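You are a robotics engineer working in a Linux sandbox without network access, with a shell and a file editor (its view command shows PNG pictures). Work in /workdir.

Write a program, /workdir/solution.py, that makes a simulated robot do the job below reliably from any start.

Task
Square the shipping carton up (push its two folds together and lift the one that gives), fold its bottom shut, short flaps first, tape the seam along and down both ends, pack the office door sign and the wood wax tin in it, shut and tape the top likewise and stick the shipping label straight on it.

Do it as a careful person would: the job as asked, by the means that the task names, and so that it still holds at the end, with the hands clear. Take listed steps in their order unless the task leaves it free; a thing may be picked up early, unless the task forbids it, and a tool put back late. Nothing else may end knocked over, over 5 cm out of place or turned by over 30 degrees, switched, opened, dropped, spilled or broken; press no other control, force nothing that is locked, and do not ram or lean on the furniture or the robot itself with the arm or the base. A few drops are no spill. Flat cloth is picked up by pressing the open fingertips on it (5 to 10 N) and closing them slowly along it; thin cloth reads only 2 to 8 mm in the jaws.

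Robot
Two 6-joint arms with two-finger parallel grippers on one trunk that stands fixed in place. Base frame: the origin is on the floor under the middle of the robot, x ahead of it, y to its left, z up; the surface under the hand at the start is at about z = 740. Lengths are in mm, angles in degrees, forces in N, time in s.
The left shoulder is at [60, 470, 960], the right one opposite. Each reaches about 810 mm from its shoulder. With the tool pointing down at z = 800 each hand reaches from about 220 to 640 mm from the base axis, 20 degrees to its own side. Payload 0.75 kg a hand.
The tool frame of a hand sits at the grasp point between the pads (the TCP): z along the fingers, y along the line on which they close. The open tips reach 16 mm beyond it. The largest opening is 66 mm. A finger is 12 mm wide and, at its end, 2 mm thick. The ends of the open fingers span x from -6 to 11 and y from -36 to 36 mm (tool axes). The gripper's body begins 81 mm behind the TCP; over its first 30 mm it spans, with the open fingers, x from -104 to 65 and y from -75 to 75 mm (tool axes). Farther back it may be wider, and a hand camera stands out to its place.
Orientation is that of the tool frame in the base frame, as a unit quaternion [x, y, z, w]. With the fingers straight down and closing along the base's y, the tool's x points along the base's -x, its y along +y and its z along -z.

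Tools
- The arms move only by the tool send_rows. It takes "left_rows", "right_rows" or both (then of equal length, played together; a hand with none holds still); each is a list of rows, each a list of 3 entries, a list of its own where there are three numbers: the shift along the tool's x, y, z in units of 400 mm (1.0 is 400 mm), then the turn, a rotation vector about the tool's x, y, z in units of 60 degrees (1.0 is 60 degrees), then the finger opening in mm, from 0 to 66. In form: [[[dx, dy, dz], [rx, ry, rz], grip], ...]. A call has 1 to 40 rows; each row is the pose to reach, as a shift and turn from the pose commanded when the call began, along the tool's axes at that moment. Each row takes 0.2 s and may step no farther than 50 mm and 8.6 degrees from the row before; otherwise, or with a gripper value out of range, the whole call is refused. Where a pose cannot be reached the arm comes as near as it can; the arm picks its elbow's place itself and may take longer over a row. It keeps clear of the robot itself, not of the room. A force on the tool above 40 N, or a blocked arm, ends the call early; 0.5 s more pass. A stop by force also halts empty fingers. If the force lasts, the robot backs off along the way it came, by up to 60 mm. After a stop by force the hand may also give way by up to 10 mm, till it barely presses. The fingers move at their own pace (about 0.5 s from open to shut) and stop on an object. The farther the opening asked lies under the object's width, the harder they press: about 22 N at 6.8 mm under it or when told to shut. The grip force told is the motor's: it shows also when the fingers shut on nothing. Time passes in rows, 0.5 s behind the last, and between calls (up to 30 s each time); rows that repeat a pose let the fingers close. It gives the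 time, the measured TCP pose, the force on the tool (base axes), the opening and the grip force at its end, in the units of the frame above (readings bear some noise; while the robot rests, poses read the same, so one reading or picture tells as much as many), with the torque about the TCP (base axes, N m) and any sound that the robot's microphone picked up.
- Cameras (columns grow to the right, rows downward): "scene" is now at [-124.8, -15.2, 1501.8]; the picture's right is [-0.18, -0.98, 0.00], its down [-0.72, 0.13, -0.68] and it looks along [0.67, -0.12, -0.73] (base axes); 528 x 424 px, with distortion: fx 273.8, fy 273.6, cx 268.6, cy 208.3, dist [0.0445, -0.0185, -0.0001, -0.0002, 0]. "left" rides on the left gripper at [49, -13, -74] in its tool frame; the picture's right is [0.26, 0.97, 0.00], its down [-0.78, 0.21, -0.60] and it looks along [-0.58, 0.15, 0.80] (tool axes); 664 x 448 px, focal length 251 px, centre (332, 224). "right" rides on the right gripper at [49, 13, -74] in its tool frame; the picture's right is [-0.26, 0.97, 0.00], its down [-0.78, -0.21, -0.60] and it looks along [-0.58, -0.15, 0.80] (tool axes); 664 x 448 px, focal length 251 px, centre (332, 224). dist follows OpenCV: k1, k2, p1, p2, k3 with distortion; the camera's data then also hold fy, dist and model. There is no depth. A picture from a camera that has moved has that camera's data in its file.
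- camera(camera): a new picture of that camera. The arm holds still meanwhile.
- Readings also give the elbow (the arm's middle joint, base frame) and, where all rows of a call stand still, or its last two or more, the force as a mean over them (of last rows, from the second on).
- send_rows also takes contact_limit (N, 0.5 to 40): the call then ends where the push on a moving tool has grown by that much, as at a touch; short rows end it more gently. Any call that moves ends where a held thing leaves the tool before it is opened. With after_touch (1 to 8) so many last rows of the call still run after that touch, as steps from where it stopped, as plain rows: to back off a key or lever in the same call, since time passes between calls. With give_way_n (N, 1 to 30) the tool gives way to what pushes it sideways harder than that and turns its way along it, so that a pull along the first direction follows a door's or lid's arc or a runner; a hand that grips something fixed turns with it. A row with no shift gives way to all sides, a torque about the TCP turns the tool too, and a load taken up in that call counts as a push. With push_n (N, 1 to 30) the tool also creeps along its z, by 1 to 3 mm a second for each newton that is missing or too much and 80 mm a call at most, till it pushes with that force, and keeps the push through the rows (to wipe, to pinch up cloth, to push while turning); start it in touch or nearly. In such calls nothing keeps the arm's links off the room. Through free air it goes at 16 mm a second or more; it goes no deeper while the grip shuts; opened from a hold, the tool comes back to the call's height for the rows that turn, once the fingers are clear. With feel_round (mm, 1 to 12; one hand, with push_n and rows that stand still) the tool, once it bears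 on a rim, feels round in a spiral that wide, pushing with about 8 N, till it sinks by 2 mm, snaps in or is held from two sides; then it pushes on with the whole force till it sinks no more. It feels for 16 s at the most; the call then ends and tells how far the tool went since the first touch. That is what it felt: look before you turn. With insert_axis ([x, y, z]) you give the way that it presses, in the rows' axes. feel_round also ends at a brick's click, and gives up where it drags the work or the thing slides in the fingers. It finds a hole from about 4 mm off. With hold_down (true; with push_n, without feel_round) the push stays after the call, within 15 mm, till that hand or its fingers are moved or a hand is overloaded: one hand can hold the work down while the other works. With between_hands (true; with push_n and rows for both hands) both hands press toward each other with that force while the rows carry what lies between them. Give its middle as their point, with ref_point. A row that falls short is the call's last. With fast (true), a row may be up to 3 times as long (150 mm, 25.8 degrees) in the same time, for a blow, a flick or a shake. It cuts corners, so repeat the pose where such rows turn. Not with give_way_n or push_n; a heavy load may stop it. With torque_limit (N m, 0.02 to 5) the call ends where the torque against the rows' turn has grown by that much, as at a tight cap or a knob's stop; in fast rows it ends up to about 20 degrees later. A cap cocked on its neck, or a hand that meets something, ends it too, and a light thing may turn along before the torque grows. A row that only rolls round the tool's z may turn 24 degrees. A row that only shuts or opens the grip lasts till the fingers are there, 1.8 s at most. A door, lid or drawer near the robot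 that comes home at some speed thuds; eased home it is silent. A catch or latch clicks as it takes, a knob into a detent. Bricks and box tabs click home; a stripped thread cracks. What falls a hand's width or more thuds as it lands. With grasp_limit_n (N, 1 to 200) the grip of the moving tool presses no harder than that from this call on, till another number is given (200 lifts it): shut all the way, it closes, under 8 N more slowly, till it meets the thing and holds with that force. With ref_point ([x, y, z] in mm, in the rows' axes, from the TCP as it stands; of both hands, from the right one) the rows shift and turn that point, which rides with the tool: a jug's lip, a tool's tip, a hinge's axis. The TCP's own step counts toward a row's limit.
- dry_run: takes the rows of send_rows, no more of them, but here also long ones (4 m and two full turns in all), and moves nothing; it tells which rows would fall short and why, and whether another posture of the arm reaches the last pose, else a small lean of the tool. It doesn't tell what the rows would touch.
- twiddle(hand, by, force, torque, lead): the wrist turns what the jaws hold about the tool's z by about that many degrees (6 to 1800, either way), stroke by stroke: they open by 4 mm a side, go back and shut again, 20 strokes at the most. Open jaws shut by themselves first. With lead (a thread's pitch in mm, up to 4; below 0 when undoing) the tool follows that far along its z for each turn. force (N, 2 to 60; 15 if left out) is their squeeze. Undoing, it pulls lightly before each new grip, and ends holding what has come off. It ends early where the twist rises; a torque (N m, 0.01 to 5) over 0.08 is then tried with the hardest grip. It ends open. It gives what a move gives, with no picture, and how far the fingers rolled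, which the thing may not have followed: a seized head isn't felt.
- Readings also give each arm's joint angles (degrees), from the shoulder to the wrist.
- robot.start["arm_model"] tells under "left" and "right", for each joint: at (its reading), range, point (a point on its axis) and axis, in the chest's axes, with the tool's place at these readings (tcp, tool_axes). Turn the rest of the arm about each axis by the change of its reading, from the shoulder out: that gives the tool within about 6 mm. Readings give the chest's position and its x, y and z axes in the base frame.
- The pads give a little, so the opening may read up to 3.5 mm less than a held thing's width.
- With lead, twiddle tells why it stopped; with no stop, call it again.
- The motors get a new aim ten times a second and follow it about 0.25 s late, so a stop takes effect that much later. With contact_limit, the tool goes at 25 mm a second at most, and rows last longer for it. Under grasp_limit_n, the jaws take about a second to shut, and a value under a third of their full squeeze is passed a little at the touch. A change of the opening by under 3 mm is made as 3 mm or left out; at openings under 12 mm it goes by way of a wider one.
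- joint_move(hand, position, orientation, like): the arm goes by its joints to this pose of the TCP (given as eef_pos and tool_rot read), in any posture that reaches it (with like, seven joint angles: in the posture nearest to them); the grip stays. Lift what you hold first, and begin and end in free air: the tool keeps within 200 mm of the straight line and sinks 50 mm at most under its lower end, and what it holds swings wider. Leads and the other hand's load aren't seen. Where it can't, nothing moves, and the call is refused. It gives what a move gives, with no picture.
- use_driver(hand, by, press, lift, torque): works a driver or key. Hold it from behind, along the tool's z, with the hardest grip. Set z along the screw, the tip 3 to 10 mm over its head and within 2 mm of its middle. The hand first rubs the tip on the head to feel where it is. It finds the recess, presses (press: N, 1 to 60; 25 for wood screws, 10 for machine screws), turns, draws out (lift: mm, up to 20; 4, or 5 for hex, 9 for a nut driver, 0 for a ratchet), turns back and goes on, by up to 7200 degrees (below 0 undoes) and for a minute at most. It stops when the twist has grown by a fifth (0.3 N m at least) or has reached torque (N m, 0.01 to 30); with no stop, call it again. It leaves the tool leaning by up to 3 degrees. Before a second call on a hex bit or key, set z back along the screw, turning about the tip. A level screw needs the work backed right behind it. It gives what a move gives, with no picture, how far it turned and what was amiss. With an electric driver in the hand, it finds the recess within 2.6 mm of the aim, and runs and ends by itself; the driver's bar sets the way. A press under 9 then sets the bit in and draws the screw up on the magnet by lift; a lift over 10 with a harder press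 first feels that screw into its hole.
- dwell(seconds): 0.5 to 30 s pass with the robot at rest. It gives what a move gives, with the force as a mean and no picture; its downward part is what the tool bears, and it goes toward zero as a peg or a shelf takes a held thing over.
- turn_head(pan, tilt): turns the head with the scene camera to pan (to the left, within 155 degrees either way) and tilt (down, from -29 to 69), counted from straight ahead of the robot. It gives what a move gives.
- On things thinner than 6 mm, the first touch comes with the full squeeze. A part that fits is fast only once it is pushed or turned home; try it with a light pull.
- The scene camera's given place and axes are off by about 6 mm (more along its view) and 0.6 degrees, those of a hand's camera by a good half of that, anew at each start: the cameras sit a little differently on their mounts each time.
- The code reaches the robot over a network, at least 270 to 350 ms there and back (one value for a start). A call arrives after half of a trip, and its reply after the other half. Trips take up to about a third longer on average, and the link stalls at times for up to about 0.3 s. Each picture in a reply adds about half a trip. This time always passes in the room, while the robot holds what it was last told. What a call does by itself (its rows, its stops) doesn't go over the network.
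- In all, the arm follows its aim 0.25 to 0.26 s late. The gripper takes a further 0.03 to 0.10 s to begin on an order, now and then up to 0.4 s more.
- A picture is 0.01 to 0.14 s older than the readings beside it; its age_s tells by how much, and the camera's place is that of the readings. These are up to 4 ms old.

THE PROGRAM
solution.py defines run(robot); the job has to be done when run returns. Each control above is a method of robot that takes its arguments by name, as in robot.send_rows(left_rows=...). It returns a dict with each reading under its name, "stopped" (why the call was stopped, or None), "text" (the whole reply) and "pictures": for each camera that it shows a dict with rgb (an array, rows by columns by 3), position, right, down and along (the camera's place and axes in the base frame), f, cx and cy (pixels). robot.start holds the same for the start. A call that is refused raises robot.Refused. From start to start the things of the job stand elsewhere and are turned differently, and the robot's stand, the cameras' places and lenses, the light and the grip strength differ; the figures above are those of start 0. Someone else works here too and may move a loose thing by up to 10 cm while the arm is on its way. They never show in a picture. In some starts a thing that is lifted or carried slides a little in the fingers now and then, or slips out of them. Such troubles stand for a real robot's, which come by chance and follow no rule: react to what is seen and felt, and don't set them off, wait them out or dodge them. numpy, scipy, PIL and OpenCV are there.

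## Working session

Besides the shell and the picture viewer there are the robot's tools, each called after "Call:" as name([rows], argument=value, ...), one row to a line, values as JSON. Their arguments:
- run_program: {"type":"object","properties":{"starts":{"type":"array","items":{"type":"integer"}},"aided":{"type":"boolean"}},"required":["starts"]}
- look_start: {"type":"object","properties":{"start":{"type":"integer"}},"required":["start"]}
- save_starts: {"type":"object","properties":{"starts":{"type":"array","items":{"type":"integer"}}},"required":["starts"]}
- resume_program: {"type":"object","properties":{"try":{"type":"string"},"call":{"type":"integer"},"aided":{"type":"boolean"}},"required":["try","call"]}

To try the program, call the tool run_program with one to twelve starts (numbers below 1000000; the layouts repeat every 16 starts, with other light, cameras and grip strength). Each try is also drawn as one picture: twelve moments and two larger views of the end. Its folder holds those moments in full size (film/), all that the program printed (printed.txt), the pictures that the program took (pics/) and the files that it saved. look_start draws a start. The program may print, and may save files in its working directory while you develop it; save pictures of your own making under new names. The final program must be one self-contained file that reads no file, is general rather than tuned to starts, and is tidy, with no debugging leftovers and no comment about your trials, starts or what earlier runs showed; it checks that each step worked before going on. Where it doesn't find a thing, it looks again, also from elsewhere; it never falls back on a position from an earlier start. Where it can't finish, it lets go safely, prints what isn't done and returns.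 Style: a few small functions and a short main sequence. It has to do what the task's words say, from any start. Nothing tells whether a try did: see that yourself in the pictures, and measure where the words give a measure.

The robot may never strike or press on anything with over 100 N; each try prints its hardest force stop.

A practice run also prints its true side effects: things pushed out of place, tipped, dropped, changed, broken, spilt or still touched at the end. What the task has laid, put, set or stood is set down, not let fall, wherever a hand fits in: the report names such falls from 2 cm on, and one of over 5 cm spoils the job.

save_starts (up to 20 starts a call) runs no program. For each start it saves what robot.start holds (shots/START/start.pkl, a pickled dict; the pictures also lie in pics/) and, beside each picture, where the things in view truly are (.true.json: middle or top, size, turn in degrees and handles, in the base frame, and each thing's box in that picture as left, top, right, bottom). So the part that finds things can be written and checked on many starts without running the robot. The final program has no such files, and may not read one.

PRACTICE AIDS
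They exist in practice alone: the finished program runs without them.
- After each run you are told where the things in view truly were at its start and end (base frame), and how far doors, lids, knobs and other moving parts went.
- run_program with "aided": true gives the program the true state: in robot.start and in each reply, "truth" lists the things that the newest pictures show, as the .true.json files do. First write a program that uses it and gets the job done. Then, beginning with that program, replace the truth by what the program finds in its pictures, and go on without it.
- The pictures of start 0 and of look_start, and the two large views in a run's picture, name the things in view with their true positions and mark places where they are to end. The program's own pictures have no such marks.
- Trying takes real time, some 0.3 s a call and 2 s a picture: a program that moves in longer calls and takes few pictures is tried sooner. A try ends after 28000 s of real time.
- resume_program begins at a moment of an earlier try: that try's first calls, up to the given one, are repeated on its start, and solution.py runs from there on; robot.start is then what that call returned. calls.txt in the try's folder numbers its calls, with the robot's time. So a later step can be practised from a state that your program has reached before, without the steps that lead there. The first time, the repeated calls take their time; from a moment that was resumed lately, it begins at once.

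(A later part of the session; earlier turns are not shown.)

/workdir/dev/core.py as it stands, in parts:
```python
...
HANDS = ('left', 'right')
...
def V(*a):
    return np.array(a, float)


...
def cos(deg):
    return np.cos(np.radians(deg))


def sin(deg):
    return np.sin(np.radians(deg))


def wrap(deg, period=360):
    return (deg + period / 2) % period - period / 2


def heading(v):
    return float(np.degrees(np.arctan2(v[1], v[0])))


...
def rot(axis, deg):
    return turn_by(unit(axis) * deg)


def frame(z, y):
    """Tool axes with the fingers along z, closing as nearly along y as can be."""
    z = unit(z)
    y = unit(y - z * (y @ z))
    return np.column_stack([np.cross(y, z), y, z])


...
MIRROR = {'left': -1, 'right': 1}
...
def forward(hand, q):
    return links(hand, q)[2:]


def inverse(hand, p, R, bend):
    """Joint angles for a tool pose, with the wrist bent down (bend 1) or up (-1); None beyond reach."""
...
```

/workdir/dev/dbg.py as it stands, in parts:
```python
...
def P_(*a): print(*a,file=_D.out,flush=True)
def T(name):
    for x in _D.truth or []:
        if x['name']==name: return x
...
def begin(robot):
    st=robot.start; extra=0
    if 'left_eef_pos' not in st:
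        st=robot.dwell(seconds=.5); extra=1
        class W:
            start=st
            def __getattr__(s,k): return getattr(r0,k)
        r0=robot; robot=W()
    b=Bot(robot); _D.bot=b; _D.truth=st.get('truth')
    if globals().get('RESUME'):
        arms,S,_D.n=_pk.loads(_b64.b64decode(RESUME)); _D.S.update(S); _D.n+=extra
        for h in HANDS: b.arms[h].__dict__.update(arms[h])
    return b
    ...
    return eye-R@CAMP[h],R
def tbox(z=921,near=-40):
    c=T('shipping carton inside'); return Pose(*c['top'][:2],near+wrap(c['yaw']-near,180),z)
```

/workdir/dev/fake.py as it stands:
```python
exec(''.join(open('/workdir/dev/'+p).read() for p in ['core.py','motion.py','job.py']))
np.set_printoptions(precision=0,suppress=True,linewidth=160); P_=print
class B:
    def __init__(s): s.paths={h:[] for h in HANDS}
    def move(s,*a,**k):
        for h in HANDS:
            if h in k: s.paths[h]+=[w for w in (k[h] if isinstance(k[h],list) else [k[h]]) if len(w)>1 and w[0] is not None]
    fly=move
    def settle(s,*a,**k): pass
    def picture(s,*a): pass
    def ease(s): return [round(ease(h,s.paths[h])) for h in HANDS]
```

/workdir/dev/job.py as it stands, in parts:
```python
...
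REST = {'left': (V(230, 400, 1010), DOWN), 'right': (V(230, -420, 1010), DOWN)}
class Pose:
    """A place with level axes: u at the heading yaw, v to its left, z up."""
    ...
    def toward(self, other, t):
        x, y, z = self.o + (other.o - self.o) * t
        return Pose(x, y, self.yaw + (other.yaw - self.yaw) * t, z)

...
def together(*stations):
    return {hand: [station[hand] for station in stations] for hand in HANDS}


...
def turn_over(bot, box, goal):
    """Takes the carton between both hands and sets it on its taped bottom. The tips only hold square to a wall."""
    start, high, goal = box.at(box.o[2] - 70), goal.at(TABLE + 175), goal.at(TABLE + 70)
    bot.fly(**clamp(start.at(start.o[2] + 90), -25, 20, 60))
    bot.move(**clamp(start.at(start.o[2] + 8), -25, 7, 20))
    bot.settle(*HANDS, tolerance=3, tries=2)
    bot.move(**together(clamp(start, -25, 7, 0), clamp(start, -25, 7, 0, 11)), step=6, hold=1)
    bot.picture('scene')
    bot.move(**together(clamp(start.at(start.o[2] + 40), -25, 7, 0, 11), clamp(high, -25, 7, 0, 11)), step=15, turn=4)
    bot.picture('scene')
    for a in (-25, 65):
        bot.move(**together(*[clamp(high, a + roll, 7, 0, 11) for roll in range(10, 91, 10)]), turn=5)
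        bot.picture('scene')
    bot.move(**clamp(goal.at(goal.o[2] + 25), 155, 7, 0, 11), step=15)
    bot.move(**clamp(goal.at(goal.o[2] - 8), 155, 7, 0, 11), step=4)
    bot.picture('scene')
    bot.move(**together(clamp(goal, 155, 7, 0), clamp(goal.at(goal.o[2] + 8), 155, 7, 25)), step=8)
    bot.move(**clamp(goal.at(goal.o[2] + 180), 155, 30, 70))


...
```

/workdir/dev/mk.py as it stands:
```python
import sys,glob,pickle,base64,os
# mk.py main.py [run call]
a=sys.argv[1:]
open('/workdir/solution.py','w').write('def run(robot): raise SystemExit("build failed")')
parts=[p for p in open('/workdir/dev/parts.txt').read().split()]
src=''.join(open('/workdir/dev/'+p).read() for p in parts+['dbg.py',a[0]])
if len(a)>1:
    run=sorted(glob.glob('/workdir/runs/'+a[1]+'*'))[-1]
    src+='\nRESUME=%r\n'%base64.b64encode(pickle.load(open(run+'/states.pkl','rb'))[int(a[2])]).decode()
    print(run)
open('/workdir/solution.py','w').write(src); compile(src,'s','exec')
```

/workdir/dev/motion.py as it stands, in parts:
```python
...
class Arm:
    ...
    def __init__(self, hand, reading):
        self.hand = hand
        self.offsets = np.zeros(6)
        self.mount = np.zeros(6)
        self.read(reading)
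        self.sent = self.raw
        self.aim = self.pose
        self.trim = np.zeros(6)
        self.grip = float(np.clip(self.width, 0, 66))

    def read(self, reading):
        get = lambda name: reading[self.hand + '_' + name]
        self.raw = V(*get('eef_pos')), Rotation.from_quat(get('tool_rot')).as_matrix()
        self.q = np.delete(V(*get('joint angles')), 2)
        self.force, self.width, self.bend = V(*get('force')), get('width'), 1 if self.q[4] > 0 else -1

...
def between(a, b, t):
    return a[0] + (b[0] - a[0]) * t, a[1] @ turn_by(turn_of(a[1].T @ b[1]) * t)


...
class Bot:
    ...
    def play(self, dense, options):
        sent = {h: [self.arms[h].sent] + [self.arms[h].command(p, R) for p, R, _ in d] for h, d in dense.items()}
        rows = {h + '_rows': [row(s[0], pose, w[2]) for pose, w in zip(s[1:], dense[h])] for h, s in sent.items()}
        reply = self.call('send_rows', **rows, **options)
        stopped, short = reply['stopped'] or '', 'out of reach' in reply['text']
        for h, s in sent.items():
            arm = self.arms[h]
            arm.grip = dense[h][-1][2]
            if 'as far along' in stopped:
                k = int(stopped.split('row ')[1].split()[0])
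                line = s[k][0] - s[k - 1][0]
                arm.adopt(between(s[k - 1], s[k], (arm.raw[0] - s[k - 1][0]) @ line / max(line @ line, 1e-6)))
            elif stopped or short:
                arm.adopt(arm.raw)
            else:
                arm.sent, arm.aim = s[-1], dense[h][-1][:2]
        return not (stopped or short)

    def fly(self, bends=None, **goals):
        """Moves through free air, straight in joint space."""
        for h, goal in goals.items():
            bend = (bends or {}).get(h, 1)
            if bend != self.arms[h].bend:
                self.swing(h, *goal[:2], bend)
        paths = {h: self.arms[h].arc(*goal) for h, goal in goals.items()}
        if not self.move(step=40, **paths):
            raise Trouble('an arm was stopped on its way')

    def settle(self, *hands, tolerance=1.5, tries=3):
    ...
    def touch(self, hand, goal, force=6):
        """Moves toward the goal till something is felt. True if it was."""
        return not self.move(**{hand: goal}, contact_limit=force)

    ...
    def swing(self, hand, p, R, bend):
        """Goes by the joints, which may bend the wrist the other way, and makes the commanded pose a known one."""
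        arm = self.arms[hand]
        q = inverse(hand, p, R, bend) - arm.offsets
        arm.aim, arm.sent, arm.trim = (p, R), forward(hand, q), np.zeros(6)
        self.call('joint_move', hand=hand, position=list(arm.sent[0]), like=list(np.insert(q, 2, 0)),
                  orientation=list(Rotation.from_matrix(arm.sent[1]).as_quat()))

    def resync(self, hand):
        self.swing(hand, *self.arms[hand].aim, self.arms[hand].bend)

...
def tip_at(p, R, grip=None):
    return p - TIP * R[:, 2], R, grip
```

View /tmp/m.png

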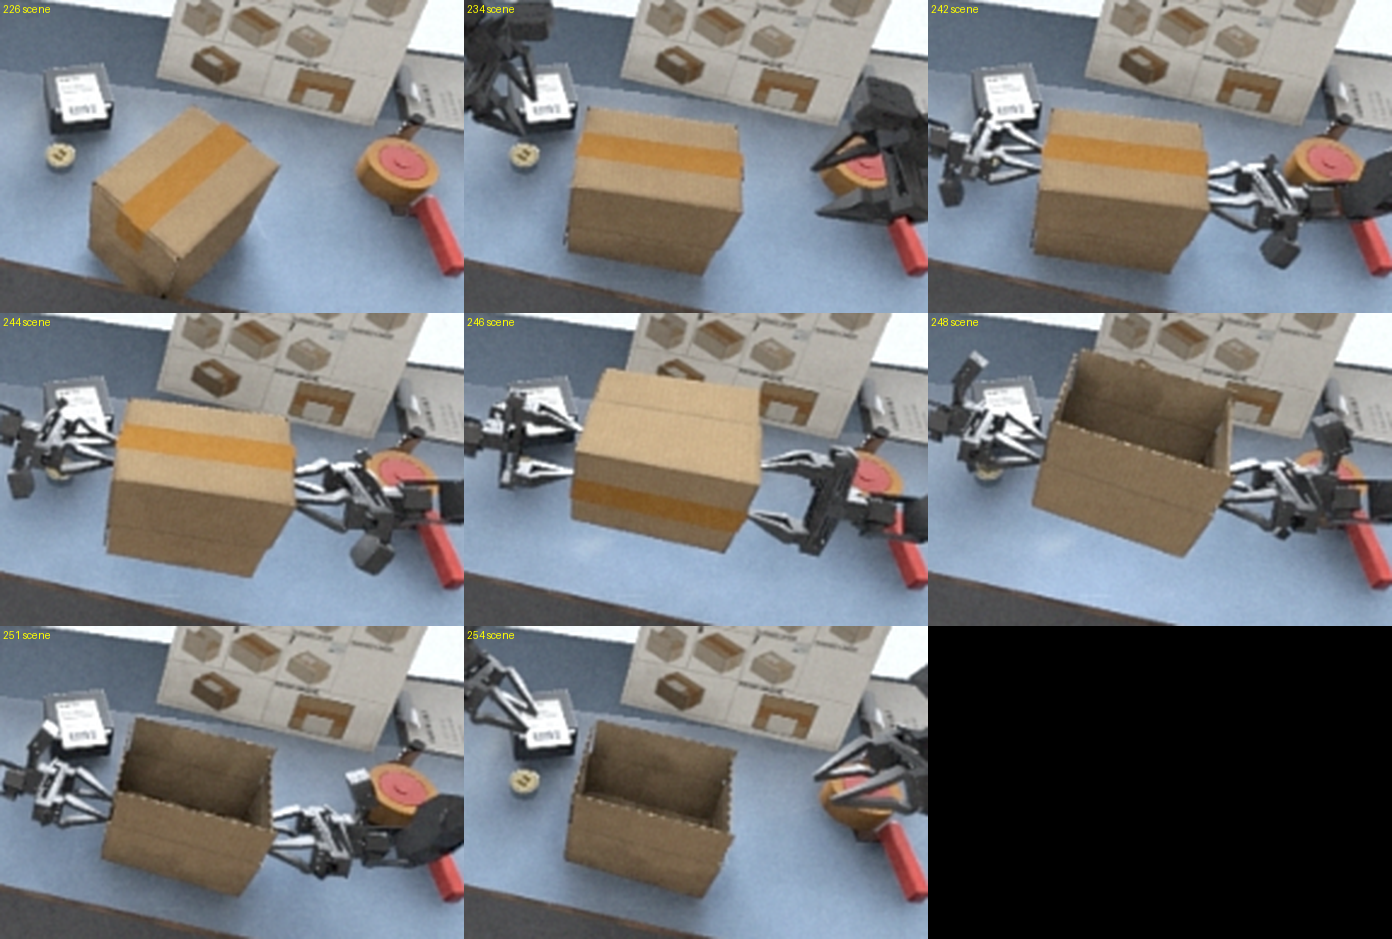

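```bash
cd /workdir; python3 - <<'E'
s=open('dev/motion.py').read()
s=s.replace("        self.trim = np.zeros(6)\n        self.grip","        self.trim = np.zeros(6)\n        self.lost = True\n        self.grip")
s=s.replace("            arm.grip = dense[h][-1][2]\n","            arm.grip = dense[h][-1][2]\n            arm.lost = arm.lost or bool(stopped) or short or 'push_n' in options\n")
s=s.replace("""            if bend != self.arms[h].bend:
                self.swing(h, *goal[:2], bend)
""","""            if bend != self.arms[h].bend:
                self.swing(h, *goal[:2], bend)
            elif self.arms[h].lost:
                self.resync(h)
            self.arms[h].trim = np.zeros(6)
""")
s=s.replace("arm.aim, arm.sent, arm.trim = (p, R), forward(hand, q), np.zeros(6)","arm.aim, arm.sent, arm.trim, arm.lost = (p, R), forward(hand, q), np.zeros(6), False")
s=s.replace("self.swing(hand, *self.arms[hand].aim, self.arms[hand].bend)","self.swing(hand, *self.arms[hand].pose, self.arms[hand].bend)")
open('dev/motion.py','w').write(s)
s=open('dev/job.py').read()
s=s.replace("goal.o[2] - 8), 155","goal.o[2] - 14), 155")
s+='''

def leaning(box, hand, lean):
    """Tool axes that lean back along the carton toward the hand's side, closing across it, camera up."""
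    return frame(-Z * cos(lean) - box.u * MIRROR[hand] * sin(lean), box.v * MIRROR[hand])


def on_long_flaps(box, angle, side, apart=0, radius=58):
    """Both hands' shut fingertips on the outside (side 1) or inside (-1) of the long flaps, folded in by that angle."""
    v, z = 75 - radius * sin(angle) + 6 * side * cos(angle), radius * cos(angle) + 5 * side * sin(angle)
    return {h: tip_at(box(apart * MIRROR[h], -v * MIRROR[h], z - 4), leaning(box, h, 38), 0) for h in HANDS}


def spread_flaps(bot, box):
    """Bends the long flaps outward, so that a hand fits in between."""
    bot.fly(**on_long_flaps(box, 8, -1, 15, 140))
    bot.move(**on_long_flaps(box, 18, -1, 12, 55))
    bot.settle(*HANDS, tolerance=4, tries=1)
    for a in (-20, -45, -70):
        bot.move(**together(*[on_long_flaps(box, k, -1, 0, 52) for k in (a + 15, a)]), step=8)
    bot.picture('scene')
    bot.move(**together(on_long_flaps(box, -30, -1, 0, 60), on_long_flaps(box, 0, -1, 15, 80), on_long_flaps(box, 0, -1, 40, 170)), step=15)


def pack(bot, box, thing, side, width):
    """Sets a thing down in the carton, beside its middle line."""
    R = frame(-Z * cos(14) + thing.u * sin(14), thing.v)
    bot.fly(left=(thing(0, 0, 120), R, 66))
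    bot.move(left=(thing(0, 0, 55),))
    bot.settle('left')
    bot.move(left=(thing(0, 0, 23),), step=10)
    bot.move(left=(None, None, 0), hold=3)
    bot.move(left=(thing(0, 0, 250),))
    level = frame(-Z * cos(14) + box.u * sin(14), box.v)
    tilted = rot(box.u, 16 * side) @ level
    bot.move(left=(box(3, 0, 125), level))
    bot.move(left=(box(3, 0, 20), level))
    bot.settle('left', tolerance=3, tries=1)
    bot.picture('scene'); bot.picture('left')
    bot.move(left=[(box(3, 14 * side, -15), rot(box.u, 8 * side) @ level), (box(3, 31 * side, -45), tilted)], step=8, turn=3)
    bot.picture('left')
    bot.touch('left', (box(3, 31 * side, -82), tilted), 6)
    bot.picture('scene'); bot.picture('left'); P_(T('office door sign'), T('wood wax tin'))
    bot.move(left=(None, None, width + 9), hold=2)
    bot.move(left=[(box(3, 24 * side, -35), tilted), (box(3, 0, 20), level), (box(3, 0, 130), level)], step=12, turn=4)
    bot.picture('left'); P_(T('office door sign'), T('wood wax tin'))
'''
open('dev/job.py','w').write(s)
s=open('dev/dbg.py').read()
s=s.replace("def tbox(z=921,near=-40):\n    c=T('shipping carton inside'); return Pose(*c['top'][:2],near+wrap(c['yaw']-near,180),z)",
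'''def tbox(z=921,near=-40):
    c=T('shipping carton inside')
    if c: return Pose(*c['top'][:2],near+wrap(c['yaw']-near,180),z)
    W={n:T('shipping carton'+n) for n in ('',' back wall',' left wall',' right wall')}
    a,b=(W[''],W[' back wall']) if W[''] and W[' back wall'] else (W[' left wall'],W[' right wall'])
    o=(V(*a['centre'])+V(*b['centre']))/2; yaw=W['']['yaw'] if W[''] else heading(V(*a['centre'])-V(*b['centre']))
    return Pose(o[0],o[1],near+wrap(yaw-near,180),z)''')
s=s.replace("        for h in HANDS: b.arms[h].__dict__.update(arms[h])","        for h in HANDS: b.arms[h].__dict__.update(arms[h])")
open('dev/dbg.py','w').write(s)
E
cat > dev/m2.py <<'E'
def run(robot):
    b=begin(robot); box=Pose(378,-71,-95,847)
    spread_flaps(b,box); b.fly(right=(*REST['right'],66)); b.picture('scene'); box=tbox(847,-90); P_(box.o,box.yaw)
    pack(b,box,Pose(333,308,0),-1,45); b.picture('scene'); box=tbox(847,-90); P_(box.o,box.yaw)
    pack(b,box,Pose(440,142,-30),1,54); b.picture('scene')
E
cat > /tmp/t.py <<'E'
exec(open('/workdir/dev/fake.py').read()); T=lambda *a:''; B.touch=lambda s,h,w,f:s.move(**{h:w})
for y in (-71,-10):
    box=Pose(378,y,-95,847)
    b=B(); spread_flaps(b,box); print(b.ease())
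    b=B(); pack(b,box,Pose(333,308,0),-1,45); print(b.ease())
    b=B(); pack(b,box,Pose(440,142,-30),1,45); print(b.ease())
for a in b.paths['left']: print(inverse('left',*a[:2],1), a[1][:,0]*10)
E
python3 /tmp/t.py | grep -v '^ $'
```

```text
[-5, 13]
[-12, 99]
[-12, 99]
[11, 13]
[11, 99]
[11, 99]
[42. 27. 91. -4. 48. 14.] [-8.  5. -2.]
[ 53.  41.  46.   9.  83. -42.] [ 1. 10. -2.]
[ 53.  44.  61.  10.  65. -45.] [ 1. 10. -2.]
[ 55.  44.  67.   4.  53. -43.] [ 1. 10. -2.]
[ 55.  46.  70.  -4.  42. -39.] [ 2. 10. -2.]
[ 55.  50.  71.  -5.  38. -38.] [ 2. 10. -2.]
[ 56.  45.  72.  -5.  43. -38.] [ 2. 10. -2.]
[ 53.  44.  61.  10.  65. -45.] [ 1. 10. -2.]
[ 53.  41.  44.   9.  84. -42.] [ 1. 10. -2.]
```

```bash
cd /workdir; cat >> dev/job.py <<'E'


def carry(bot, box, goal):
    """Moves the open carton by its short flaps."""
    def at(place, z, grip):
        return {h: (place(109 * MIRROR[h], 0, z), frame(-Z * cos(12) - place.u * MIRROR[h] * sin(12), -place.u * MIRROR[h]), grip) for h in HANDS}

    bot.fly(**at(box, 120, 56))
    bot.move(**at(box, 46, 56))
    bot.settle(*HANDS, tolerance=4, tries=1)
    bot.move(**at(box, 46, 0), hold=3)
    bot.move(**together(*[at(box.toward(goal, t), 62, 0) for t in (0, .33, .67, 1)]), step=12, turn=4)
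    bot.move(**at(goal, 43, 0), step=5)
    bot.move(**at(goal, 43, 40), hold=2)
    bot.move(**at(goal, 120, 40))
E
cat > dev/m2.py <<'E'
def run(robot):
    b=begin(robot); box=Pose(378,-71,-95,847)
    for a in b.arms.values(): a.lost=True
    carry(b,box,Pose(370,-5,-90,847)); b.picture('scene'); box=tbox(847,-90); P_(box.o,box.yaw)
    spread_flaps(b,box); b.fly(right=(*REST['right'],66)); b.picture('scene'); box=tbox(847,-90); P_(box.o,box.yaw)
    pack(b,box,Pose(333,308,0),-1,45); b.picture('scene'); box=tbox(847,-90); P_(box.o,box.yaw)
    pack(b,box,Pose(440,142,-50),1,54); b.picture('scene')
E
cat > /tmp/t.py <<'E'
exec(open('/workdir/dev/fake.py').read()); T=lambda *a:''; B.touch=lambda s,h,w,f:s.move(**{h:w})
b=B(); carry(b,Pose(378,-71,-95,847),Pose(370,-5,-90,847)); print(b.ease())
b=B(); carry(b,Pose(370,-5,-90,847),Pose(345,-80,-40,847)); print(b.ease())
for a,c in zip(b.paths['left'],b.paths['right']): print(inverse('left',*a[:2],1),inverse('right',*c[:2],1))
E
python3 /tmp/t.py | grep -v '^ $'; python3 dev/mk.py m2.py 050 254
```

```text
[26, 45]
[34, 33]
[  46.   19.   83.    9.   70. -136.] [45. 18. 85.  9. 69. 43.]
[  46.   24.   91.   10.   58. -138.] [45. 22. 93. 10. 57. 41.]
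[  46.   24.   91.   10.   58. -138.] [45. 22. 93. 10. 57. 41.]
[  46.   22.   89.   10.   60. -138.] [45. 21. 91. 10. 59. 41.]
[  54.   21.   92.    5.   56. -112.] [41. 23. 88. 12. 65. 19.]
[ 62.  23.  88.  -1.  57. -84.] [38. 27. 81. 13. 71. -0.]
[ 69.  29.  78.  -7.  62. -58.] [ 36.  31.  74.  12.  78. -17.]
[ 69.  30.  80.  -7.  59. -58.] [ 36.  32.  76.  12.  75. -17.]
[ 69.  30.  80.  -7.  59. -58.] [ 36.  32.  76.  12.  75. -17.]
[ 69.  26.  71.  -6.  72. -59.] [ 36.  29.  67.  12.  87. -15.]
/workdir/runs/050_start9
```

```bash
cd /workdir; sed -i 's/frame(-Z \* cos(12) - place.u \* MIRROR\[h\] \* sin(12), -place.u \* MIRROR\[h\])/frame(-Z, -place.u * MIRROR[h])/' dev/job.py; python3 dev/mk.py m2.py 050 254; cat > dev/v.sh <<'E'
r=$(ls -d /workdir/runs/$1* | tail -1)
cat $r/log.txt | sed "s/ Bw=[0-9]*//; s/ rw=[0-9]*//; s/ [Bflr]bf=\(89\|9[0-5]\)//g; s/array//g; s/ w0.0//g; s/ w6[56].[0-9]//g; s/\]\[[-0-9 ]*\] F/] F/g; s/np.float64//g; s/ C\[[^t]*t9[01]//; s/'size': \[[^]]*\], //g; s/, 'box': \[[^]]*\]//g; s/ G\[[^t]*t[0-9]*//; s/ lw=88//" | grep -v "pic " | cut -c1-${2:-200}
cat $r/printed.txt | tail -8
E
chmod +x dev/v.sh
```

```text
/workdir/runs/050_start9
```

Call:
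resume_program(try="050_start9", call=254, aided=true)

```text
start 9: the program ran to its end; ended at 680 s after 66 calls; force stops 3, the hardest at 47 N; side effects: none; picture: runs/051_start9/film.png
truly, at the start (base frame, mm): shipping carton middle [415.0, -100.0, 742.0], turned -73.0 degrees; office door sign middle [335.0, 72.0, 752.0], turned 10.0 degrees; shipping carton inside top [373.0, -113.0, 818.0], turned -73.0 degrees; wood wax tin middle [390.0, 204.0, 753.0], turned 66.0 degrees; shipping label middle [545.0, 128.0, 815.0], turned -69.0 degrees; shipping carton left bottom flap middle [324.0, -92.0, 748.0], turned to 0.0 degrees (shut 90.0, open 0.0); shipping carton front bottom flap middle [330.0, -126.0, 742.0], turned to 0.0 degrees (shut 90.0, open 0.0); shipping carton left wall middle [405.0, -67.0, 748.0], turned to 2.0 degrees (shut 90.0, open 0.0); shipping carton back bottom flap middle [374.0, -270.0, 751.0], turned to 0.0 degrees (shut 90.0, open 0.0); shipping carton back wall middle [459.0, -244.0, 751.0], turned to 178.0 degrees (shut 90.0, open 0.0); shipping carton left top flap middle [486.0, -42.0, 748.0], turned to 0.0 degrees (shut 90.0, open 0.0); shipping carton front top flap middle [500.0, -74.0, 742.0], turned to 0.0 degrees (shut 90.0, open 0.0); shipping carton back top flap middle [544.0, -218.0, 751.0], turned to 0.0 degrees (shut 90.0, open 0.0); label feeder middle [569.0, 138.0, 777.0], turned -69.0 degrees; red tape gun middle [476.0, -457.0, 769.0], turned 11.0 degrees
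truly, at the end (base frame, mm): shipping carton middle [218.0, -66.0, 792.0], turned 77.0 degrees; office door sign middle [246.0, -70.0, 759.0], turned -105.0 degrees; shipping carton inside top [293.0, -84.0, 748.0], turned 77.0 degrees; wood wax tin middle [442.0, 172.0, 753.0], turned 62.0 degrees; shipping label middle [545.0, 128.0, 815.0], turned -69.0 degrees; shipping carton right top flap middle [321.0, 32.0, 877.0], turned to -10.9 degrees (shut 90.0, open 0.0); shipping carton back top flap middle [372.0, -103.0, 881.0], turned to -6.9 degrees (shut 90.0, open 0.0); shipping carton front top flap middle [211.0, -64.0, 880.0], turned to -11.8 degrees (shut 90.0, open 0.0); shipping carton right wall middle [319.0, 25.0, 792.0], turned to 89.8 degrees (shut 90.0, open 0.0); shipping carton back wall middle [368.0, -102.0, 792.0], turned to 90.2 degrees (shut 90.0, open 0.0); shipping carton left top flap middle [268.0, -188.0, 877.0], turned to 7.2 degrees (shut 90.0, open 0.0); shipping carton right bottom flap middle [310.0, -12.0, 746.0], turned to 89.8 degrees (shut 90.0, open 0.0); shipping carton back bottom flap middle [331.0, -93.0, 742.0], turned to 90.0 degrees (shut 90.0, open 0.0); shipping carton front bottom flap middle [256.0, -75.0, 742.0], turned to 90.1 degrees (shut 90.0, open 0.0); shipping carton left wall middle [267.0, -193.0, 792.0], turned to 89.8 degrees (shut 90.0, open 0.0); shipping carton left bottom flap middle [276.0, -156.0, 746.0], turned to 89.8 degrees (shut 90.0, open 0.0)
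truly, parts that move: shipping carton left bottom flap turns from 90 (shut) to 0 (open) degrees: 0 at the start, 0 to 91.9 on the way, 89.8 at the end; shipping carton front bottom flap turns from 90 (shut) to 0 (open) degrees: 0 at the start, 0 to 90.3 on the way, 90.1 at the end; shipping carton left wall turns from 90 (shut) to 0 (open) degrees: 2 at the start, 2 to 89.8 on the way, 89.8 at the end; shipping carton back bottom flap turns from 90 (shut) to 0 (open) degrees: 0 at the start, 0 to 90.2 on the way, 90 at the end; shipping carton back wall turns from 90 (shut) to 0 (open) degrees: 178 at the start, 90.2 to 178 on the way, 90.2 at the end; shipping carton left top flap turns from 90 (shut) to 0 (open) degrees: 0 at the start, 0 to 9.1 on the way, 7.2 at the end; shipping carton front top flap turns from 90 (shut) to 0 (open) degrees: 0 at the start, -29.7 to 0.8 on the way, -11.8 at the end; shipping carton back top flap turns from 90 (shut) to 0 (open) degrees: 0 at the start, -47.5 to 2.6 on the way, -6.9 at the end
```

```bash
cd /workdir; dev/v.sh 051 260; python3 dev/show.py - - 4 0.52
```

```text
#257 560s L[370  62 947] e[ -1   5 -10] F[-4  4 -2] w55.9 R[ 327 -246  954] e[-3 -3 -6] F[-2 -2  0] w55.9  Btf=-3 ltf=9
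#258 565s L[387  42 957] e[  0   4 -10] F[-2  4 -1] w55.9 R[ 365 -184  960] e[-3 -4 -7] F[-2 -2  0] w55.9  Btf=-3 ltf=9
#259 567s L[388  41 888] e[ 0  3 -5] F[0 0 1] w55.9 R[ 369 -183  891] e[ 0 -3 -2] F[1 0 1] w55.9  Btf=-3 ltf=9
#260 568s L[387  40 888] e[-1  3 -5] F[-4  5  0] w55.9 R[ 367 -182  889] e[-2 -2 -4] F[-1 -1  1] w55.9  Btf=-3 ltf=9
#261 570s L[388  41 888] e[ 0  4 -5] F[-3  6  0] w2.7 R[ 366 -182  889] e[-2 -2 -4] F[-1 -4  1] w2.7  Btf=-3 ltf=3
#262 572s L[370 105 897] e[  0   1 -12] F[ 5 -3  0] w2.7 R[ 367 -119  901] e[-3 -5 -8] F[-5 -5 -1] w2.7  Btf=-3 ltf=1 rtf=2
#263 574s L[372 107 890] e[2 3 0] F[2 2 1] w2.7 R[ 370 -117  889] e[ 0 -3 -1] F[ 0 -2  6] w2.7  Btf=-3 ltf=2 rtf=1
#264 576s L[371 104 889] e[ 1  0 -1] F[2 0 1] w39.5 R[ 371 -114  888] e[ 1  0 -2] F[0 1 1] w39.5  Btf=-3 ltf=7
#265 577s L[370 105 950] e[  0   1 -17] F[ 0  0 -3] w39.5 R[ 368 -115  949] e[ -2  -1 -18] F[ 0  0 -3] w39.5  Btf=-3 ltf=7
[373.  -9. 847.] -91.0
#267 583s L[377  68 957] e[ -5   2 -10] F[-4  3 -1] R[324 -35 977] e[  1  -2 -16] F[ 1  2 -1]  Btf=-3 ltf=7
#268 587s L[397  36 968] e[ -5   1 -11] F[-4  4 -1] R[324 -35 978] e[  1  -2 -16] F[ 1  2 -1]  Btf=-3 ltf=7
#269 591s L[417  16 981] e[ -6   1 -13] F[-3  3 -1] R[324 -35 978] e[  1  -2 -15] F[ 1  1 -1]  Btf=-3 ltf=7
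#270 592s L[422  12 898] e[-3  0 -8] F[ 0 -1  2] R[321 -32 901] e[ 1 -3 -5] F[ 0 -2  1]  Btf=-3 ltf=7
#271 594s L[422  13 898] e[-3  1 -8] F[-1  1  0] R[318 -33 899] e[-2 -3 -7] F[-2 -2  0]  Btf=-3 ltf=7
#272 596s L[447  -8 903] e[-14  -7  -3] F[-7  3  1] R[295 -20 898] e[ 9 -3 -8] F[ 6  4 -1]  Btf=-11 ftf=-8 ltf=7
#273 597s L[464 -13 898] e[-16 -12   2] F[-9  4  4] R[280 -20 894] e[15 -3 -2] F[6 4 2]  Btf=-25 ftf=-21 ltf=7
#274 599s L[480 -16 885] e[-15 -15   7] F[-9  2  5] R[273 -19 888] e[22 -3 10] F[7 0 8]  Btf=-47 ftf=-30 ltf=7
#276 603s L[ 443   38 1006] e[  0  -2 -19] F[ 1  0 -2] R[ 299  -55 1012] e[ -4   2 -14] F[-1  0 -2]  Btf=-22 ftf=-12
#277 608s R[ 230 -418 1007] e[ 0  2 -3] F[2 1 1]  Btf=-22 ftf=-12
[366. -11. 847.] -101.0
#279 614s L[336 299 858] e[-3  0 -6] F[ 2 -4  0]  Btf=-22 ftf=-12 ltf=7
#280 616s L[329 308 854] e[-4  0 -6] F[ 3 -3 -2]  Btf=-22 ftf=-12 ltf=7
#281 617s L[331 308 794] e[-2  0 -1] F[ 0 -1  1]  Btf=-22 ftf=-12 ltf=7
#282 618s L[333 308 794] e[ 0  0 -1] F[0 0 2]  Btf=-22 ftf=-12 ltf=7
#283 620s L[333 309 763] e[0 1 0] F[1 0 1]  Btf=-22 ftf=-12 ltf=7
#284 622s L[333 309 762] e[ 0  1 -1] F[ 1 -1  6] w44.5  Btf=-22 ftf=-12 ltf=7
#285 624s L[331 312 978] e[ -2   4 -12] F[ 1  0 -3] w44.5  Btf=-22 ftf=-12 ltf=7
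#286 628s L[365  13 961] e[  1   7 -12] F[-4  5 -3] w44.5  Btf=-22 ftf=-12 ltf=7
#287 629s L[368  -7 960] e[  3   7 -12] F[-4  6 -2] w44.5  Btf=-22 ftf=-12 ltf=7
#288 631s L[369 -10 861] e[ 4  4 -6] F[0 0 0] w44.5  Btf=-22 ftf=-12 ltf=7
#289 632s L[365 -13 859] e[ 0  1 -8] F[ 1 -3  0] w44.5  Btf=-22 ftf=-12 ltf=7
#292 636s L[327  -8 798] e[-8  0 -4] F[-3  2  0] w44.5  Btf=-22 ftf=-12 ltf=7
#294 639s L[329  -8 770] e[-6  0  7] F[ 0 -1  1] w44.5 STOP row 2 (left hand): the force on the tool changed by as much as w Btf=-22 ftf=-12 ltf=7
{'name': 'office door sign', 'centre': [332.0, -7.0, 765.0], 'yaw': -101.0, 'tilt': 15, 'foot_top_z': [747.0, 782.0]} {'name': 'wood wax tin', 'centre': [440.0, 142.0, 753.0], 'yaw': 62.0, 'tilt': 0, 'foot_top_z': [740.0, 766.0]}
#297 641s L[329  -8 770] e[-6  0  7] F[ 0 -1  1] w54.3  Btf=-22 ftf=-12 ltf=7
#298 646s L[365 -14 979] e[-1  0  2] F[-3  4 -2] w54.3  Btf=-22 ftf=-12 ltf=7
{'name': 'office door sign', 'centre': [331.0, -6.0, 759.0], 'yaw': -101.0, 'tilt': 0, 'foot_top_z': [747.0, 771.0]} {'name': 'wood wax tin', 'centre': [440.0, 142.0, 753.0], 'yaw': 62.0, 'tilt': 0, 'foot_top_z': [740.0, 766.0]}
[363.  -9. 847.] -100.0
#302 651s L[435 143 844] e[ -5   1 -16] F[ 4 -4 -1]  Btf=-22 ftf=-12 ltf=7 rtf=-2
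#303 653s L[440 117 841] e[0 0 0] F[-2  0  6] STOP row 3 (left hand): the force on the tool passed its limit at 40  Btf=-22 ftf=-12 ltf=7 rtf=13
#304 655s L[450 108 844] e[0 0 0] F[0 1 4] STOP row 7 (left hand): the force on the tool passed its limit at 47  Btf=-20 ftf=-12 ltf=7 rtf=15
#305 657s L[451 108 847] e[1 0 3] F[-2  1  2] w18.6  Btf=-14 ftf=-12 ltf=7 rtf=-12
#306 659s L[435 142 974] e[ -5   0 -16] F[ 0  0 -4] w14.8  Btf=-18 C[306, 37, 875] y90 t73 ftf=-12 ltf=7 rtf=-14
#307 662s L[397  10 977] e[35 22  5] F[4 8 0] w12.5  Btf=-18 C[240, 31, 871] y48 t75 ftf=-12 ltf=7 rtf=-15
#308 664s L[414  17 878] e[52 29 11] F[5 4 2] w11.4  Btf=-3 C[237, 18, 820] y56 t88 ftf=-12 ltf=7 rtf=-10
#309 665s L[410  14 863] e[47 26 -4] F[ 8 10  3] w9.1  Btf=-3 C[232, 8, 805] y58 t88 ftf=-12 ltf=7 rtf=-11
#312 669s L[402 -37 847] e[  9 -19  45] F[-5 12 34] w19.4  Btf=3 ftf=-12 ltf=7 lw=90 rtf=-25
#314 671s L[402 -38 847] e[ -9  -8 -10] F[-1  2  6] w19.4 STOP row 1 (left hand): the force on the tool passed its limit at 40  Btf=3 ftf=-12 ltf=7 lw=90 rtf=-25
None {'name': 'wood wax tin', 'centre': [442.0, 172.0, 753.0], 'yaw': 62.0, 'tilt': 0, 'foot_top_z': [740.0, 766.0]}
#317 674s L[404 -38 848] e[-7 -8 -8] F[0 0 0] w63.1  Btf=-7 ftf=-12 ltf=7 lw=90 rtf=-10
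#318 679s L[351 -19 954] e[-11  -7 -23] F[ 0 -1 -2] w63.1  Btf=-7 ftf=-12 ltf=7 lw=90 rtf=-11
{'name': 'office door sign', 'centre': [246.0, -70.0, 759.0], 'yaw': -105.0, 'tilt': 0, 'foot_top_z': [747.0, 771.0]} {'name': 'wood wax tin', 'centre': [442.0, 172.0, 753.0], 'yaw': 62.0, 'tilt': 0, 'foot_top_z': [740.0, 766.0]}
/workdir/runs/051_start9 17
```

View /tmp/m.png

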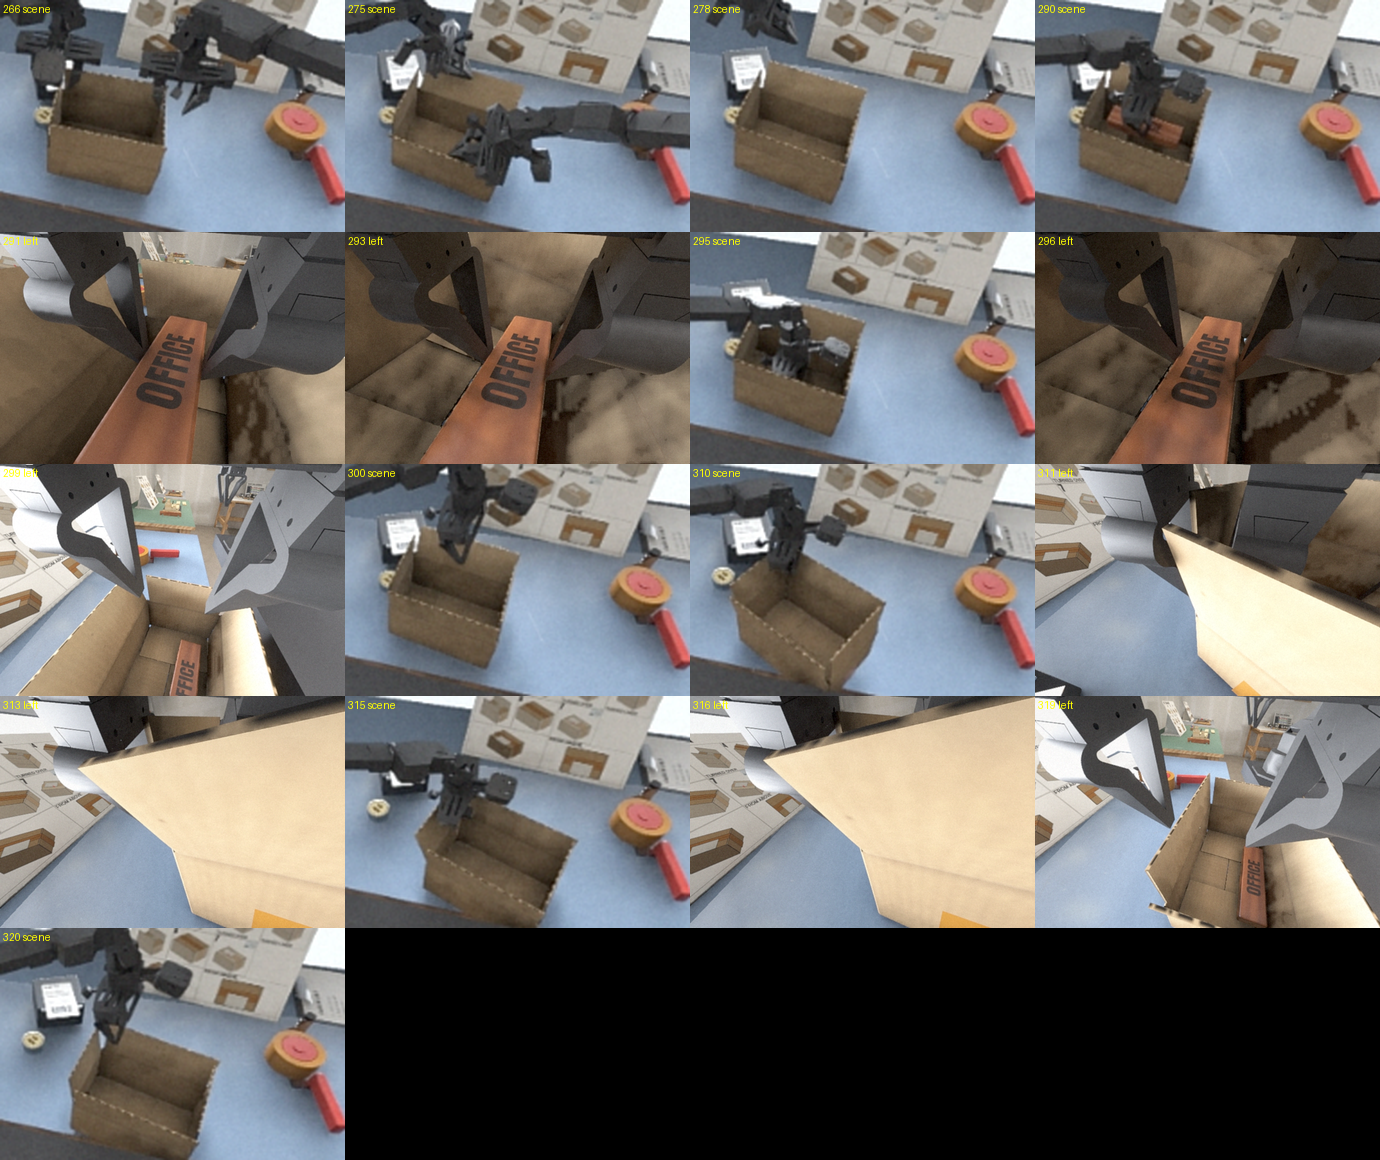

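```bash
cd /workdir; head -12 runs/045_start9/log.txt | sed 's/ Bbf.*C\[[^t]*t90//; s/ fbf.*//' | cut -c1-220; echo; grep -v pic runs/032_start9/log.txt | head -24 | sed 's/ Bbf.*t90//; s/ fbf.*//' | cut -c1-220; echo;  grep -v pic runs/044_start9/log.txt | sed 's/ Bbf.*t90//; s/ fbf.*//' | cut -c1-180 | head -48
```

```text
#204 427s R[ 204   30 1143] e[ -3   7 -33][-4  1  0] F[ 0  1 -4] w22.0  G[231, 3, 1108] y-43 t87
#205 428s L[356  -7 961] e[ -4   2 -19][2 1 0] F[-1  0 -2] w0.0  G[230, 3, 1108] y-43 t88
   ! heard: snap
#206 433s R[ 381 -145 1072] e[ -8   7 -24][-3  2  2] F[ 1  3 -4] w22.0  G[358, -129, 1034] y121 t61
#207 437s R[ 451 -377 1050] e[ -2   2 -18][-1  2  1] F[ 4  1 -4] w22.8  G[475, -329, 1048] y50 t17
#208 439s R[ 434 -480 1031] e[ -1   2 -15][0 2 1] F[ 4 -1 -4] w22.8  G[481, -452, 1041] y16 t7
#209 pic scene G[481, -452, 1041] y16 t7
   ! heard: thud
#210 442s R[ 433 -485  921] e[0 0 0][0 0 0] F[0 0 1] w0.0 STOP row 5 (right hand): the held thing left the tool; the commanded 
#211 446s R[ 435 -484  776] e[-1 -2  2][0 0 0] F[-1  0  2] w0.0 
#212 448s R[ 434 -485  766] e[-1 -2  2][ 0  0 -1] F[-2 -1  2] w0.0 
#213 449s R[ 435 -483  765] e[ 0 -1  1][0 0 0] F[-2  0  2] w55.5 

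[40, 33, 26, 31, 47, 41, 33, 46]
#163 326s R[ 477 -387  909] e[-2  4  0][1 1 1] F[4 0 0] w55.5 
#164 328s R[ 435 -477  879] e[-1  4  3][1 1 1] F[ 2  0 -1] w55.5 
#165 330s R[ 436 -479  804] e[-1  3  8][1 0 1] F[ 0  0 -1] w55.5 
#166 331s R[ 434 -481  795] e[-2  1 -1][1 0 0] F[-1 -1  2] w55.5 
#167 332s R[ 436 -485  795] e[ 0 -3 -1][ 0  0 -1] F[-1  0  1] w55.5 
#168 333s R[ 435 -482  794] e[-2  0 -2][0 0 0] F[-2 -1  0] w55.5 
#169 334s R[ 435 -482  766] e[-2  0  0][0 1 0] F[-1  0  2] w55.5 
#170 336s R[ 436 -482  767] e[-1  0  1][0 1 0] F[-3  0  3] w22.0 
#171 341s R[ 438 -482 1049] e[  2   0 -17][0 3 1] F[ 0  0 -7] w22.0  G[479, -454, 1034] y12 t22
    roller(model) [ 481.1 -166.2  115.4] C_err [  3.1   2.  -13.3] H_err [ 7.6  1.2 13.7] []
#173 346s R[ 503 -366 1105] e[  1  -3 -14][-1  2  0] F[-3 -1 -6] w22.0  G[496, -330, 1070] y77 t56
#174 351s R[ 525 -221 1151] e[  5  -3 -17][-1  2  0] F[-4 -1 -6] w22.0  G[533, -226, 1102] y84 t100
#175 352s R[ 522 -186 1160] e[  5  -3 -18][-2  2  0] F[-4 -2 -5] w22.0  G[541, -196, 1114] y40 t104
#176 354s R[ 530 -193 1039] e[ 2 -1 -8][-1  1  1] F[ 1  0 -2] w22.0  G[540, -193, 991] y89 t105
#177 355s R[ 529 -193 1039] e[ 1  0 -9][-1  1  0] F[ 1  0 -4] w22.0  G[539, -192, 990] y90 t105
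#178 356s R[ 531 -193 1039] e[ 3  0 -8][0 1 0] F[ 4  2 -4] w22.0  G[541, -192, 991] y89 t105
#179 357s R[ 529 -193 1046] e[ 1 -1 -1][0 1 0] F[ 5  2 -5] w22.0  G[539, -193, 997] y88 t105
    roller(model) [166.5  -1.9 -50.8] C_err [ 1.4 -0.9 -9.6] H_err [ 4.6 -0.2 16.4] []
#182 361s R[ 492 -168 1051] e[  9 -10   4][-1 -1 -1] F[ 8 -2 -4] w22.0  G[504, -170, 1003] y82 t106
    roller(model) [127.   -1.8 -47.8] C_err [ 2.3  0.5 -9.1] H_err [ 6.3  0.8 16.8] []
#184 363s R[ 491 -168 1050] e[ 3 -6  3][-1 -1 -1] F[ 2 -2 -5] w22.0  G[503, -170, 1002] y81 t105
    roller(model) [125.1  -3.6 -47.9] C_err [ 2.8  1.2 -9.3] H_err [ 6.1  0.2 16. ] []
#185 366s R[ 480 -158 1088] e[ 5 -6 -5][-1  0 -1] F[ 2 -1 -6] w22.0  G[495, -163, 1040] y69 t105

[334. -73. 921.] -35.0
#183 365s R[ 584 -245  976] e[ -3  -2 -20][-2  1  0] F[-6 -2 -4] w22.0  G[569, -240, 928] y146 t88
    roller(model) [151.1  -3.5 -55.5] C_err [-0.6  0.1 -0.6] H_err [-0.9 -0.8 -0.7] []
#184 368s R[ 564 -227  971] e[ 14 -25 -31][-2  1 -2] F[10 -3 -4] w22.0  G[548, -222, 924] y146 t87
    roller(model) [119.8   0.8 -54. ] C_err [-1.7  0.6 -0.9] H_err [-1.5 -2.6  0.1] []
   ! heard: rip, rip
#185 371s R[ 555 -218 1025] e[ 15 -22 -37][-2  2 -2] F[ 5 -4 -7] w22.4  G[542, -216, 977] y147 t87
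    roller(model) [115.1   1.4 -10.6] C_err [-2.   1.7 -0.8] H_err [-0.8 -4.1 -0.3] []
#186 374s R[ 527 -195 1079] e[ 14 -15 -28][-2  1 -1] F[ 9  1 -1] w22.4  G[522, -198, 1029] y147 t88
    roller(model) [104.6   4.4  15.6] C_err [-1.5  2.  -0.5] H_err [-0.5 -5.3  0.3] []
   ! heard: rip
#187 376s R[ 472 -164 1104] e[ 1  3 -9][ 1  2 -1] F[4 2 5] w22.4 
    roller(model) [102.9  -2.9   5. ] C_err [ 1.6 -2.8 -0.9] H_err [0.5 3.  0.6] []
   ! heard: rip, rip, rip
#188 382s R[ 370  -91 1118] e[ 5 -1 -4][ 0  0 -1] F[2 1 5] w22.0  G[391, -112, 1077] y-42 t89
    roller(model) [46.4 -1.   8.4] C_err [ 0.2 -2.3  0.3] H_err [-1.1  2.   0.6] []
   ! heard: rip
#189 384s L[303  80 960] e[  1   1 -13][1 0 0] F[ 1 -3  0] w66.1 
[332. -73. 921.] -35.0
#191 388s L[320  65 950] e[ -3   4 -11][0 0 0] F[-3  3  0] w0.0 
#192 392s L[336  35 947] e[ -3   3 -11][ 0  0 -1] F[-2  2 -1] w0.0 
#193 396s L[359  -1 964] e[ -3   2 -11][ 0  0 -1] F[-4  4  0] w0.0 
#194 398s L[366 -10 970] e[ -4   1 -12][0 0 0] F[-2  1 -1] w0.0 
#195 399s L[370 -14 941] e[ 5  3 -5][0 0 1] F[ 1 -1  1] w0.0 
#196 400s L[364 -17 939] e[-1  1 -8][0 0 0] F[ 0  0 -1] w0.0 
#197 403s L[361 -15 922] e[ 2 -6 22][-3 -1  1] F[-1  3 16] w0.0 
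left tip [ -4.6  54.4 -10.4]
   ! heard: rip, rip
#198 408s R[ 277  -29 1114] e[ 6 -4 -4][-1  0  0] F[ 0 -4  3] w22.0  G[303, -54, 1081] y-37 t89
    roller(model) [-31.6  -3.1   8.6] C_err [-1.7 -1.3  0.4] H_err [-1.3  0.3  0.6] []
   ! heard: rip, rip, rip, rip
#199 412s R[ 191   35 1096] e[ 6 -3 -6][-1 -1  0] F[ 1 -4  1] w22.0  G[224, 5, 1075] y-37 t89
    roller(model) [-91.5   0.2   7.6] C_err [-2.   0.3  0.7] H_err [-2.1 -0.5  0.9] []
#200 415s R[ 146   66 1071] e[ 6 -2 -7][-2 -1  0] F[ 2 -5  2] w22.0 
    roller(model) [-112.     0.1    5.3] C_err [-1.8  1.5  0.4] H_err [-1.1 -2.   1.6] []
#201 416s R[ 132   73 1060] e[ -2   0 -19][-2  1  0] F[ 2 -6 -5] w22.0  G[169, 40, 1047] y-37 t89
    roller(model) [-128.7   -5.3   -7.4] C_err [-0.4 -0.   0.9] H_err [-1.   0.8  1.1] []
   ! heard: rip
#202 418s R[ 125   88 1030] e[-18   3 -21][-1  2  2] F[-2 -5 -6] w23.9  G[163, 54, 1023] y-38 t89
    roller(model) [-110.     4.7   -2.2] C_err [ 3.2 -6.1  1.9] H_err [ 1.8  7.  -0.3] []
   ! heard: rip
#203 421s R[120  88 975] e[-17   2 -16][-1  2  1] F[-4  1 -3] w23.6  G[158, 54, 970] y-38 t89
    roller(model) [-109.4    2.1  -50.9] C_err [ 2.6 -6.8  2.3] H_err [ 1.1  6.5 -0. ] []
```

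```bash
cd /workdir; ls runs/03[2-9]*/p*right.png runs/04[0-4]*/p*right.png runs/03[2-9]*/p*left.png runs/04[0-4]*/p*left.png 2>/dev/null | tr '\n' ' '; python3 - <<'E'
from PIL import Image
import glob
fs=['runs/032_start9/p180_right.png','runs/032_start9/p186_right.png']+sorted(glob.glob('runs/04[12]*/p*right.png'))[:2]
W=Image.new('RGB',(1328,896))
for k,f in enumerate(fs[:4]): W.paste(Image.open(f),((k%2)*664,(k//2)*448))
W.save('/tmp/m.png'); print(fs)
E
```

```text
runs/032_start9/p180_right.png runs/032_start9/p183_right.png runs/032_start9/p186_right.png runs/033_start9/p192_left.png runs/033_start9/p199_left.png runs/034_start9/p056_left.png runs/034_start9/p057_right.png runs/034_start9/p060_left.png runs/034_start9/p062_left.png runs/034_start9/p064_left.png runs/034_start9/p066_left.png runs/034_start9/p068_left.png runs/034_start9/p070_left.png runs/034_start9/p072_left.png runs/035_start9/p195_left.png runs/035_start9/p200_left.png runs/035_start9/p203_left.png runs/036_start9/p060_left.png runs/036_start9/p062_left.png runs/036_start9/p065_left.png runs/036_start9/p067_left.png runs/036_start9/p069_left.png runs/037_start9/p193_left.png runs/037_start9/p198_left.png runs/037_start9/p200_left.png runs/038_start9/p194_left.png runs/038_start9/p199_left.png ['runs/032_start9/p180_right.png', 'runs/032_start9/p186_right.png']
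```

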